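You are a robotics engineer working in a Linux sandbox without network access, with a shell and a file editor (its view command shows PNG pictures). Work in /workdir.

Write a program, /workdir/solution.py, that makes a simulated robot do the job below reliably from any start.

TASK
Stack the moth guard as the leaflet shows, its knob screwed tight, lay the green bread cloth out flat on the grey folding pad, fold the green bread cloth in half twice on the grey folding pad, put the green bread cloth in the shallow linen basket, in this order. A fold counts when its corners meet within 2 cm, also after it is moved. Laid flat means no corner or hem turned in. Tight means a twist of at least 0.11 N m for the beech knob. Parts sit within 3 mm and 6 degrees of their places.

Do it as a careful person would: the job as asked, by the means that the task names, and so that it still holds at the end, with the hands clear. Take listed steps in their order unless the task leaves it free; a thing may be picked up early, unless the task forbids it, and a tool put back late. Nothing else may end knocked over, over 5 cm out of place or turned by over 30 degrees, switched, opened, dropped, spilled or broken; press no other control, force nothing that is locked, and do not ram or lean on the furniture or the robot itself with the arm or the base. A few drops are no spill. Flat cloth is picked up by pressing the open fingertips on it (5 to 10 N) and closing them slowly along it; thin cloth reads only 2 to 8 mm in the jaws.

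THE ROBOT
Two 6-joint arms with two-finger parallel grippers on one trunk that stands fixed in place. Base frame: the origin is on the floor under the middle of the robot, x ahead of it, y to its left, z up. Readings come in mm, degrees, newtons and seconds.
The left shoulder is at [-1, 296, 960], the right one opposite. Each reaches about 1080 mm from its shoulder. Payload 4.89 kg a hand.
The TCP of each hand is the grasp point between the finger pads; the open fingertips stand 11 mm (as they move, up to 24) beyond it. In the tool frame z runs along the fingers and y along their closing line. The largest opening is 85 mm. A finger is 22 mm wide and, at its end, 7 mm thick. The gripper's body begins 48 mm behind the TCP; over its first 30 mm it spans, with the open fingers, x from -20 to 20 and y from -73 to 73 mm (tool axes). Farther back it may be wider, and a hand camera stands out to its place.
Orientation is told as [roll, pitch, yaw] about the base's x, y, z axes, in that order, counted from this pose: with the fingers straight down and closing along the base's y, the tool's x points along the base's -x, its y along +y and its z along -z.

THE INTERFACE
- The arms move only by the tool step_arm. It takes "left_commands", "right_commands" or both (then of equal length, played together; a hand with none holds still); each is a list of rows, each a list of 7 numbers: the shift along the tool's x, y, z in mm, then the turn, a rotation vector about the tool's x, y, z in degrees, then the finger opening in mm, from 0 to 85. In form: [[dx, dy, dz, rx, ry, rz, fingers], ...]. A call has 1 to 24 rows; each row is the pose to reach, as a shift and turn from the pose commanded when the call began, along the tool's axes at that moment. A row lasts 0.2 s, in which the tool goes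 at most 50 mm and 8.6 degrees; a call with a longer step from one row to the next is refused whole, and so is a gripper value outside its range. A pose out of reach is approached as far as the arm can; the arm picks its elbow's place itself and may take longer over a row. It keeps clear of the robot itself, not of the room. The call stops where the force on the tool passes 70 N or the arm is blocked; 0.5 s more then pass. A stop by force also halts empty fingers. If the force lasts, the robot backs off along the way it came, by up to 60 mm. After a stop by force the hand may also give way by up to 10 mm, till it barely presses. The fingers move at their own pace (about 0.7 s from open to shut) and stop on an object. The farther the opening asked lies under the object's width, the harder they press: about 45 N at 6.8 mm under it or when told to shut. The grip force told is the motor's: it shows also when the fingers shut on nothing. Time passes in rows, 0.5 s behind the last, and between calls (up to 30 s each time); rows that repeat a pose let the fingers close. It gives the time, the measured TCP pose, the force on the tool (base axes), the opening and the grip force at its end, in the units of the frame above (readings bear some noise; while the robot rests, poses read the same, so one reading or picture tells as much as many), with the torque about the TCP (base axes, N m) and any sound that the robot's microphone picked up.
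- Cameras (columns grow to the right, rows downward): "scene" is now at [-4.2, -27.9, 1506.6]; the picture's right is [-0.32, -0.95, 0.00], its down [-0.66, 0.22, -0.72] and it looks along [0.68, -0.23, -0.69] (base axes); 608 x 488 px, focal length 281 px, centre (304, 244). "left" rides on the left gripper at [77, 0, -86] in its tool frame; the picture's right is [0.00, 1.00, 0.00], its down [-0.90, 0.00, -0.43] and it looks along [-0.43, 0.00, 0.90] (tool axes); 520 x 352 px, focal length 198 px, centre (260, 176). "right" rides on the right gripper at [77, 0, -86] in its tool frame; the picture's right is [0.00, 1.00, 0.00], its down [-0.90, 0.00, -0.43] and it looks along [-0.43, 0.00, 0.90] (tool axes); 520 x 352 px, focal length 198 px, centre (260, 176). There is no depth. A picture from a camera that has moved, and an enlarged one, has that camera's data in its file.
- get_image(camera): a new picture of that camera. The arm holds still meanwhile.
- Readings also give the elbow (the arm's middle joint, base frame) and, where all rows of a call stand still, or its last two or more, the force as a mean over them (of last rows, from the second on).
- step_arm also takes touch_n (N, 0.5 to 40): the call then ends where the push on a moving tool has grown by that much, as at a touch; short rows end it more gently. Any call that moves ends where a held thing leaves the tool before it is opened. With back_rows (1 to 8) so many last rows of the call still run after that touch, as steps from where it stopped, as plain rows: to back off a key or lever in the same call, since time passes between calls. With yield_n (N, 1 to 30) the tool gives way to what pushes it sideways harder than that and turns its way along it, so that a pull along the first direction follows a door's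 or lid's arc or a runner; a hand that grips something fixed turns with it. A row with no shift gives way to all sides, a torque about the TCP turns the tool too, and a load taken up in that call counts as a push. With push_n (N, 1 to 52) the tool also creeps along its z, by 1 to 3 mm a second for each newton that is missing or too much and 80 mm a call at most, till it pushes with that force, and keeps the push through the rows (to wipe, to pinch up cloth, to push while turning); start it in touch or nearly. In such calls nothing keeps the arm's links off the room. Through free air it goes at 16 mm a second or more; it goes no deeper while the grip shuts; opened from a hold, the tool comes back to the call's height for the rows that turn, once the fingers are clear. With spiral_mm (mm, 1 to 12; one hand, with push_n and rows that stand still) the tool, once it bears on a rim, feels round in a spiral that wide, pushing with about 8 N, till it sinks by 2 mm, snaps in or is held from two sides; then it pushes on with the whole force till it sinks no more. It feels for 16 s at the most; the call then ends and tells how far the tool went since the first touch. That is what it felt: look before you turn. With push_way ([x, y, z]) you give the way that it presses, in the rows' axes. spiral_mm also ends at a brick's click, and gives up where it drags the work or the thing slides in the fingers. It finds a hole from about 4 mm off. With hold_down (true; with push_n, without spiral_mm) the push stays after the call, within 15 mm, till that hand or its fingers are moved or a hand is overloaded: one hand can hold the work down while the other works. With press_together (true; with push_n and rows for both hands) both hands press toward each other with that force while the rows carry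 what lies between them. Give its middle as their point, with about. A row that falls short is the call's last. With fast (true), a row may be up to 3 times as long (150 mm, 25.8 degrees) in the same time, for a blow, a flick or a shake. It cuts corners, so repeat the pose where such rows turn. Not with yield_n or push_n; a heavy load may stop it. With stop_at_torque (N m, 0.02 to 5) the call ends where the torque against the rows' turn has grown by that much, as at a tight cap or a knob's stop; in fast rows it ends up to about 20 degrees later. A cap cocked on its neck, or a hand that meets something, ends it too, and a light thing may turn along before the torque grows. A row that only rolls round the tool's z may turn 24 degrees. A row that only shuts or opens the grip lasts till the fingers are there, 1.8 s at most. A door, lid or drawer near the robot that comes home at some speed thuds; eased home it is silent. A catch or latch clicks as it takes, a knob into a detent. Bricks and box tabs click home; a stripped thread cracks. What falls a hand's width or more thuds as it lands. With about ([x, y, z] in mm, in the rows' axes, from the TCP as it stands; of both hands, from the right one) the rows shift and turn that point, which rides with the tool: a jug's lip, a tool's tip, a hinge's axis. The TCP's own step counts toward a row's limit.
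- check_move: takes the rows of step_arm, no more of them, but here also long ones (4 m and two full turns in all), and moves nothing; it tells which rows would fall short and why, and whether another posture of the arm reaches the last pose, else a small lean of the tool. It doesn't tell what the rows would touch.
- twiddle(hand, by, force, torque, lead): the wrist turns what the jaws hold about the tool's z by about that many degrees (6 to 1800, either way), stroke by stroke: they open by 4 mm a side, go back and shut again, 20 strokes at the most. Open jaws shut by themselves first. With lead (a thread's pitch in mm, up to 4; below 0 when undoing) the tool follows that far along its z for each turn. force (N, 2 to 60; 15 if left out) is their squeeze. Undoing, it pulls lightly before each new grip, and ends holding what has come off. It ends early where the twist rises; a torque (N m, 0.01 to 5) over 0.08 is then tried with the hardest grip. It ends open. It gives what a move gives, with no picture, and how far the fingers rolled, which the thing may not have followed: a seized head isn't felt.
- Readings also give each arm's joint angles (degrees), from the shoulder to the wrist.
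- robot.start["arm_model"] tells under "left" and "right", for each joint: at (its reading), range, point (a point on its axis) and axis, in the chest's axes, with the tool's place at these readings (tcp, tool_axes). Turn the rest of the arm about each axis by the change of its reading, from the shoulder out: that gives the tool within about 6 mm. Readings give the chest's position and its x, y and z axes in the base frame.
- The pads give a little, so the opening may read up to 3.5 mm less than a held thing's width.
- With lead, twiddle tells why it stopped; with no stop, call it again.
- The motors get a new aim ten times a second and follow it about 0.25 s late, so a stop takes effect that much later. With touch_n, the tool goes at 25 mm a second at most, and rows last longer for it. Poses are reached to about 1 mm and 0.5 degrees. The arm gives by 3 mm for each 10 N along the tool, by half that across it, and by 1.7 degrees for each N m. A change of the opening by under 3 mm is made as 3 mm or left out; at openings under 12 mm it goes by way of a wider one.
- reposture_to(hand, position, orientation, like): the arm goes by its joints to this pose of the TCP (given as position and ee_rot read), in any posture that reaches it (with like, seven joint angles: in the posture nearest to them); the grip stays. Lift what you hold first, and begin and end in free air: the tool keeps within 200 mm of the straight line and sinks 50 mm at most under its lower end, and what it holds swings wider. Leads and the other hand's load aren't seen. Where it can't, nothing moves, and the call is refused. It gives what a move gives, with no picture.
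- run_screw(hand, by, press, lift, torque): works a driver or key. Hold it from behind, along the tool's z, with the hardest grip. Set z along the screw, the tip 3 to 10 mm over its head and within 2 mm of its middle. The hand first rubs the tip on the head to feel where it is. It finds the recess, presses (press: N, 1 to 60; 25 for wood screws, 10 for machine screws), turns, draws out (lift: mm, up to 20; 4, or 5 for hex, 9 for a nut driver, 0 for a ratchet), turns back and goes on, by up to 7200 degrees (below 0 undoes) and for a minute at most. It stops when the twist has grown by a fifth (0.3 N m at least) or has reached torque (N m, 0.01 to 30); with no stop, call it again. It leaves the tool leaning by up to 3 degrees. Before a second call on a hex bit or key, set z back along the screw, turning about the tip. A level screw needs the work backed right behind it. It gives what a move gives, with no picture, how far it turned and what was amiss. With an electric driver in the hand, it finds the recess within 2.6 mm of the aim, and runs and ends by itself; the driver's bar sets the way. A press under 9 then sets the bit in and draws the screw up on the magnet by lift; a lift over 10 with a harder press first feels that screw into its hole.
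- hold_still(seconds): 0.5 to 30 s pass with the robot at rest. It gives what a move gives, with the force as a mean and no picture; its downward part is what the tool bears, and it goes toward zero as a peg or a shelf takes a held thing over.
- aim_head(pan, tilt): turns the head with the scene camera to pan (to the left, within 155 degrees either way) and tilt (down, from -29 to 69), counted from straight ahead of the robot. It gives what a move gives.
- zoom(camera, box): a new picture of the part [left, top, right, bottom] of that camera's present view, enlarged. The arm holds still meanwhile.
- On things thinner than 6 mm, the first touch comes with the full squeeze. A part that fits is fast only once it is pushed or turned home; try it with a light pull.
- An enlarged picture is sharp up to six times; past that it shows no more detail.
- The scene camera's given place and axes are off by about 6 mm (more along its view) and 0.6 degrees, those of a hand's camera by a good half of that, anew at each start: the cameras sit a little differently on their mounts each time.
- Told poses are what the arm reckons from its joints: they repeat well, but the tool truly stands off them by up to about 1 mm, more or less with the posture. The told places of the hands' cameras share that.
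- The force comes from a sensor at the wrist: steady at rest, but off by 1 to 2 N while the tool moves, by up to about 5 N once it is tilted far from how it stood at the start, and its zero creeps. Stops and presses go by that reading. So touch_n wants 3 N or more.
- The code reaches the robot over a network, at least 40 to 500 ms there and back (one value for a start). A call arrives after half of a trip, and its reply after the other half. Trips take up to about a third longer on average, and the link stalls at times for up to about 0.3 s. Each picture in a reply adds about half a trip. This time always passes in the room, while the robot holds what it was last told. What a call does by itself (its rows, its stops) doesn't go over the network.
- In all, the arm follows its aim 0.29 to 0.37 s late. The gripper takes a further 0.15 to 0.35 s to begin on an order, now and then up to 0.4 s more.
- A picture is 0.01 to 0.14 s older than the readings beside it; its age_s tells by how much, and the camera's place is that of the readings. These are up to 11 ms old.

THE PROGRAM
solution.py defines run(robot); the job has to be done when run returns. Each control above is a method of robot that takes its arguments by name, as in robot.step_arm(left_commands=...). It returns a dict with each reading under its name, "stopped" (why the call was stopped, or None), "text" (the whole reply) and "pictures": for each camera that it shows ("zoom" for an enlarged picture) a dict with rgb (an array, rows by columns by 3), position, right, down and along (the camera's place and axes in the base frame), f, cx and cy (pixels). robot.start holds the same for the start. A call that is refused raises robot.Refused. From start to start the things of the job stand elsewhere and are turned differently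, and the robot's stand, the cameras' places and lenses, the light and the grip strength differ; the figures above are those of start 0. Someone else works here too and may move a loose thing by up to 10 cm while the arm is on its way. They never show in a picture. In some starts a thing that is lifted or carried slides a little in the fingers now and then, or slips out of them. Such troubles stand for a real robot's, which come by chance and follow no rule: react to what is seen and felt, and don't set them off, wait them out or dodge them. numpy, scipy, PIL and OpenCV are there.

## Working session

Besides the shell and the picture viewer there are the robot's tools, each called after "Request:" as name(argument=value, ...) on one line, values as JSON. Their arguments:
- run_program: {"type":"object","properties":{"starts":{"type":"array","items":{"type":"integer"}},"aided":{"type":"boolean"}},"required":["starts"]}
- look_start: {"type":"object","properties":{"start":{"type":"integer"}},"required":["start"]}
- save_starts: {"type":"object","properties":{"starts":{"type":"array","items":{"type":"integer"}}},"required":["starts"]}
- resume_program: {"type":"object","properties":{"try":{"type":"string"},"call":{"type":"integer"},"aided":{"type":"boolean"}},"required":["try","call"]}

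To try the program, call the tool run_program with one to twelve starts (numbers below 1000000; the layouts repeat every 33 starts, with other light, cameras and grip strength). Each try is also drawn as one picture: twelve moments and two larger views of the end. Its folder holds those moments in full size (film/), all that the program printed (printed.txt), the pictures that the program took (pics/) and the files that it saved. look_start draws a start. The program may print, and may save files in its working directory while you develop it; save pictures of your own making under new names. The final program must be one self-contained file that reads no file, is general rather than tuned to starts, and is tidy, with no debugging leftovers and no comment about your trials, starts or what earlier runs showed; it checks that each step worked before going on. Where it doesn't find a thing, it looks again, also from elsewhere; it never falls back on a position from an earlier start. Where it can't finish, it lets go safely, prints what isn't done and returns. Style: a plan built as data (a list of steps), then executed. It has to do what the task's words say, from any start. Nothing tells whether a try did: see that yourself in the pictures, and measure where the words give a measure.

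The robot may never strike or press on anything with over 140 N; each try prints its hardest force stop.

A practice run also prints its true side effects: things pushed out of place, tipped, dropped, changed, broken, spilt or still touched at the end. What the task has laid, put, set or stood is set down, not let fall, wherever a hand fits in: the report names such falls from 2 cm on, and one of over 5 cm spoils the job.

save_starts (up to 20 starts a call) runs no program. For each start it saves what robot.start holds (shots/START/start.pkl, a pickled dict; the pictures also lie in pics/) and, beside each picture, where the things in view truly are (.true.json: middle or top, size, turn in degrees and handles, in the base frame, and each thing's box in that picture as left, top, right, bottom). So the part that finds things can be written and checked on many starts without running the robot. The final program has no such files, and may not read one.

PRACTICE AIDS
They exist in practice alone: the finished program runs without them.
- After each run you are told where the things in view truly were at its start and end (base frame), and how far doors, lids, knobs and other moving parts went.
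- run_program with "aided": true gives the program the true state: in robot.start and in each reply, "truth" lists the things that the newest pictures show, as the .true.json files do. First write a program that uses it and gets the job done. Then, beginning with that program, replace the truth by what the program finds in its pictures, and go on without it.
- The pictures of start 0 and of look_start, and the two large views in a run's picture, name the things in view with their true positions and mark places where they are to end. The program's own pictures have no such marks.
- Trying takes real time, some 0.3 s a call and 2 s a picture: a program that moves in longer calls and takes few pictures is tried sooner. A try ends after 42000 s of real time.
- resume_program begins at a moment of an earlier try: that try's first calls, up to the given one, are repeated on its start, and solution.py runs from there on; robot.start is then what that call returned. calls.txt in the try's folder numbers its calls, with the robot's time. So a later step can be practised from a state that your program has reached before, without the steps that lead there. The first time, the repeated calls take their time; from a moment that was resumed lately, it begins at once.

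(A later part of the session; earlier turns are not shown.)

View /workdir/view/a.png

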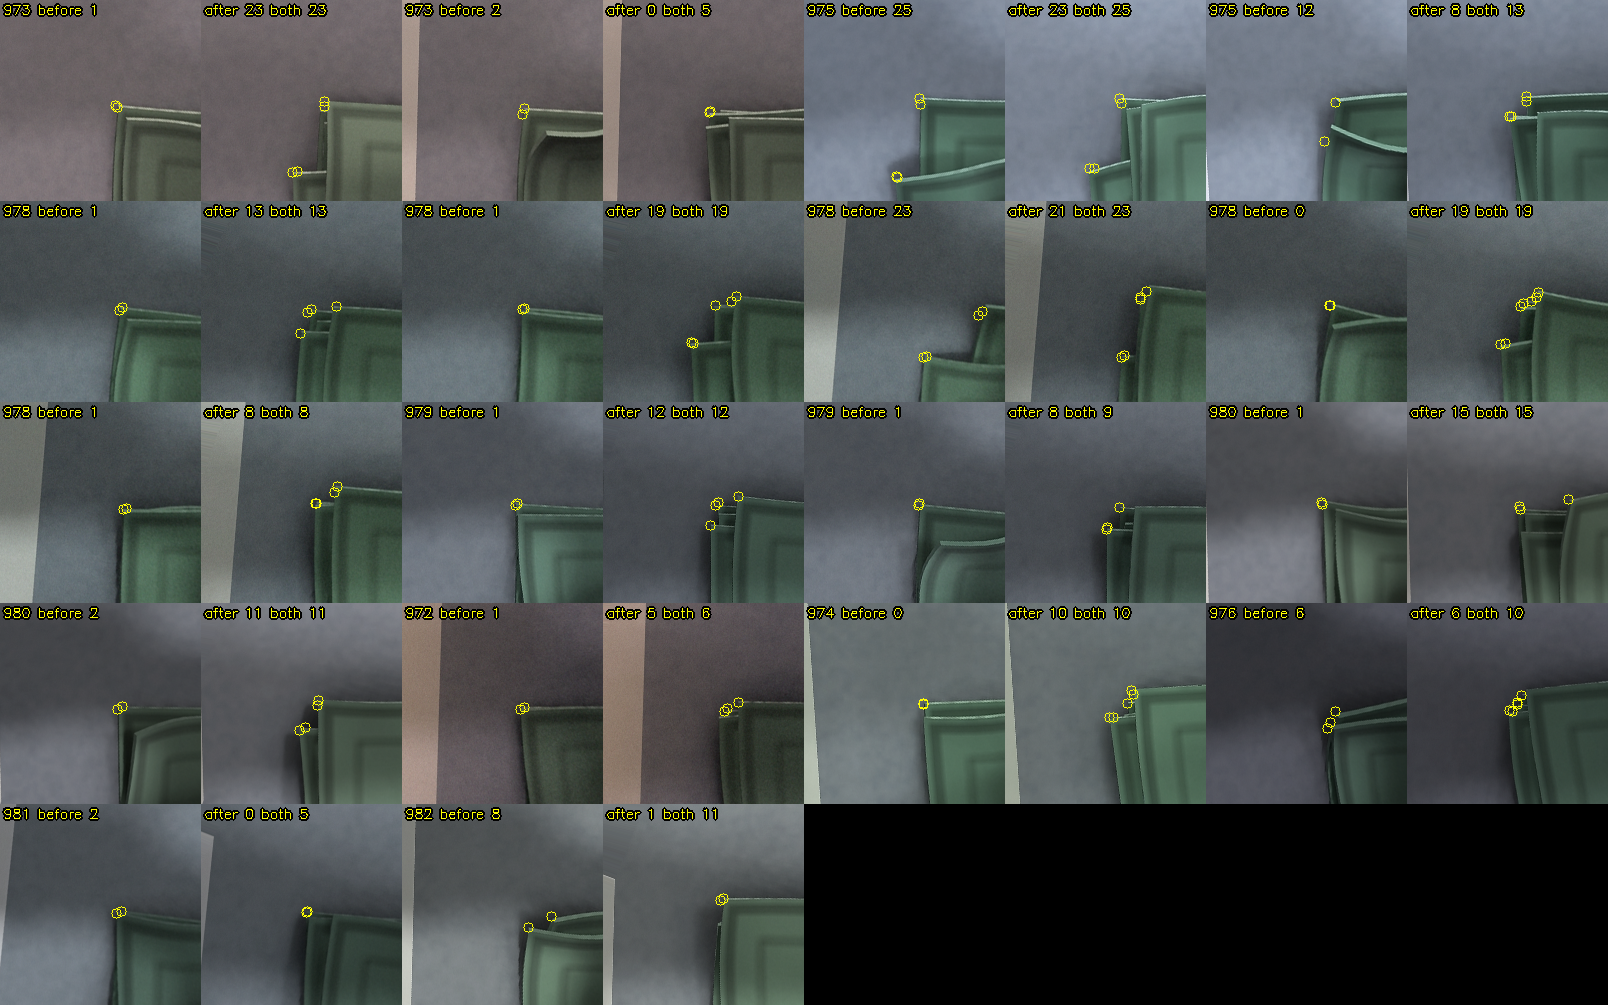

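View /workdir/runs/066_start978/film.png

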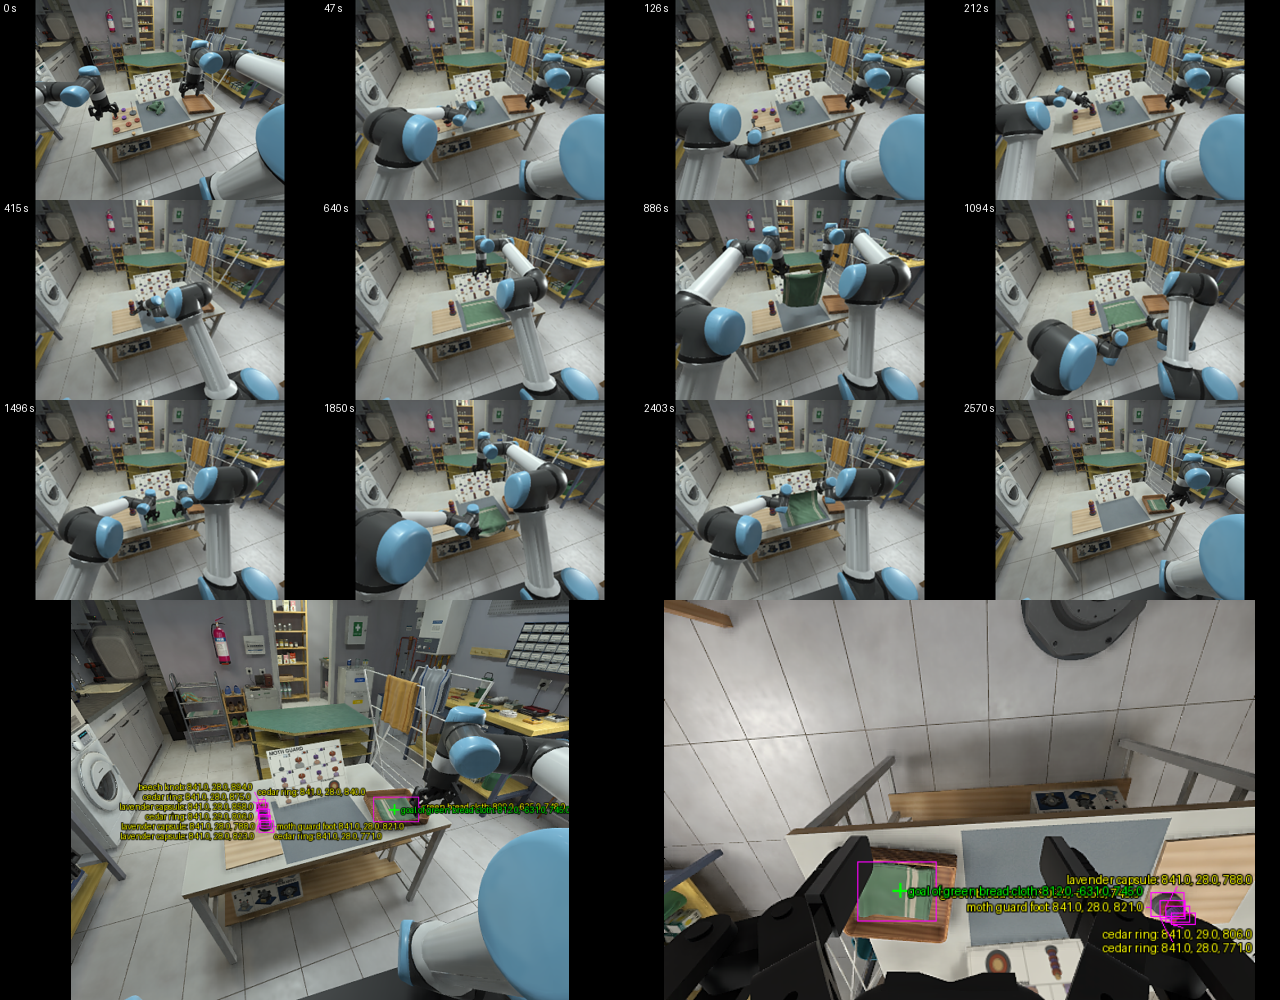

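```bash
cd /workdir && head -24 solution.py; echo ...; grep -nE "open\(|imwrite|imread|pickle|truth|say\(|DBG|TODO|/workdir|run [0-9]{3}|start [0-9]" solution.py; grep -n "print(" solution.py; grep -n "#" solution.py; python3 - <<'E'
import ast,re
s=open('solution.py').read(); t=ast.parse(s)
names=[n.name for n in ast.walk(t) if isinstance(n,(ast.FunctionDef,ast.ClassDef))]
names+=[a.asname or a.name for n in t.body if isinstance(n,(ast.Import,ast.ImportFrom)) for a in n.names]
names+=[x.id for n in ast.walk(t) if isinstance(n,ast.Assign) for x in n.targets if isinstance(x,ast.Name) and x.id.isupper()]
print('unused:',[n for n in set(names) if len(re.findall(r'\b'+n+r'\b',s))<2])
E
for d in runs/066_*; do cmp -s solution.py $d/solution.py && echo -n "ok "; done
```

```text
import copy
import math
import random
from collections import namedtuple
from contextlib import suppress
from functools import partial
from itertools import permutations

import cv2
import numpy as np
from scipy import ndimage
from scipy.spatial.transform import Rotation

UP = np.array([0.0, 0.0, 1.0])
FINGERS_DOWN = np.diag([-1.0, 1.0, -1.0])
HANDS = ("left", "right")
SIDES = {"left": 1, "right": -1}
PAD_SIDES = (415, 475)
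BASKET_HEIGHT = 46.0


class Miss(Exception):
    """An attempt at a step did not work out."""

...
2050:            print(f"Could not {step.goal}: {miss}.")
2066:    print("Not done: " + "; ".join(step.goal for step in left) if left else "The job is done.")
34:# ---------------------------------------------------------------- geometry
134:# ---------------------------------------------------------------- the arms
342:# ---------------------------------------------------------------- seeing
570:# ---------------------------------------------------------------- seeing the cloth
780:# ---------------------------------------------------------------- the table and what stands on it
944:# ---------------------------------------------------------------- the moth guard
1390:# ---------------------------------------------------------------- the cloth
2014:# ---------------------------------------------------------------- the plan
unused: []
ok ok ok ok ok ok ok ok ok ok 
```

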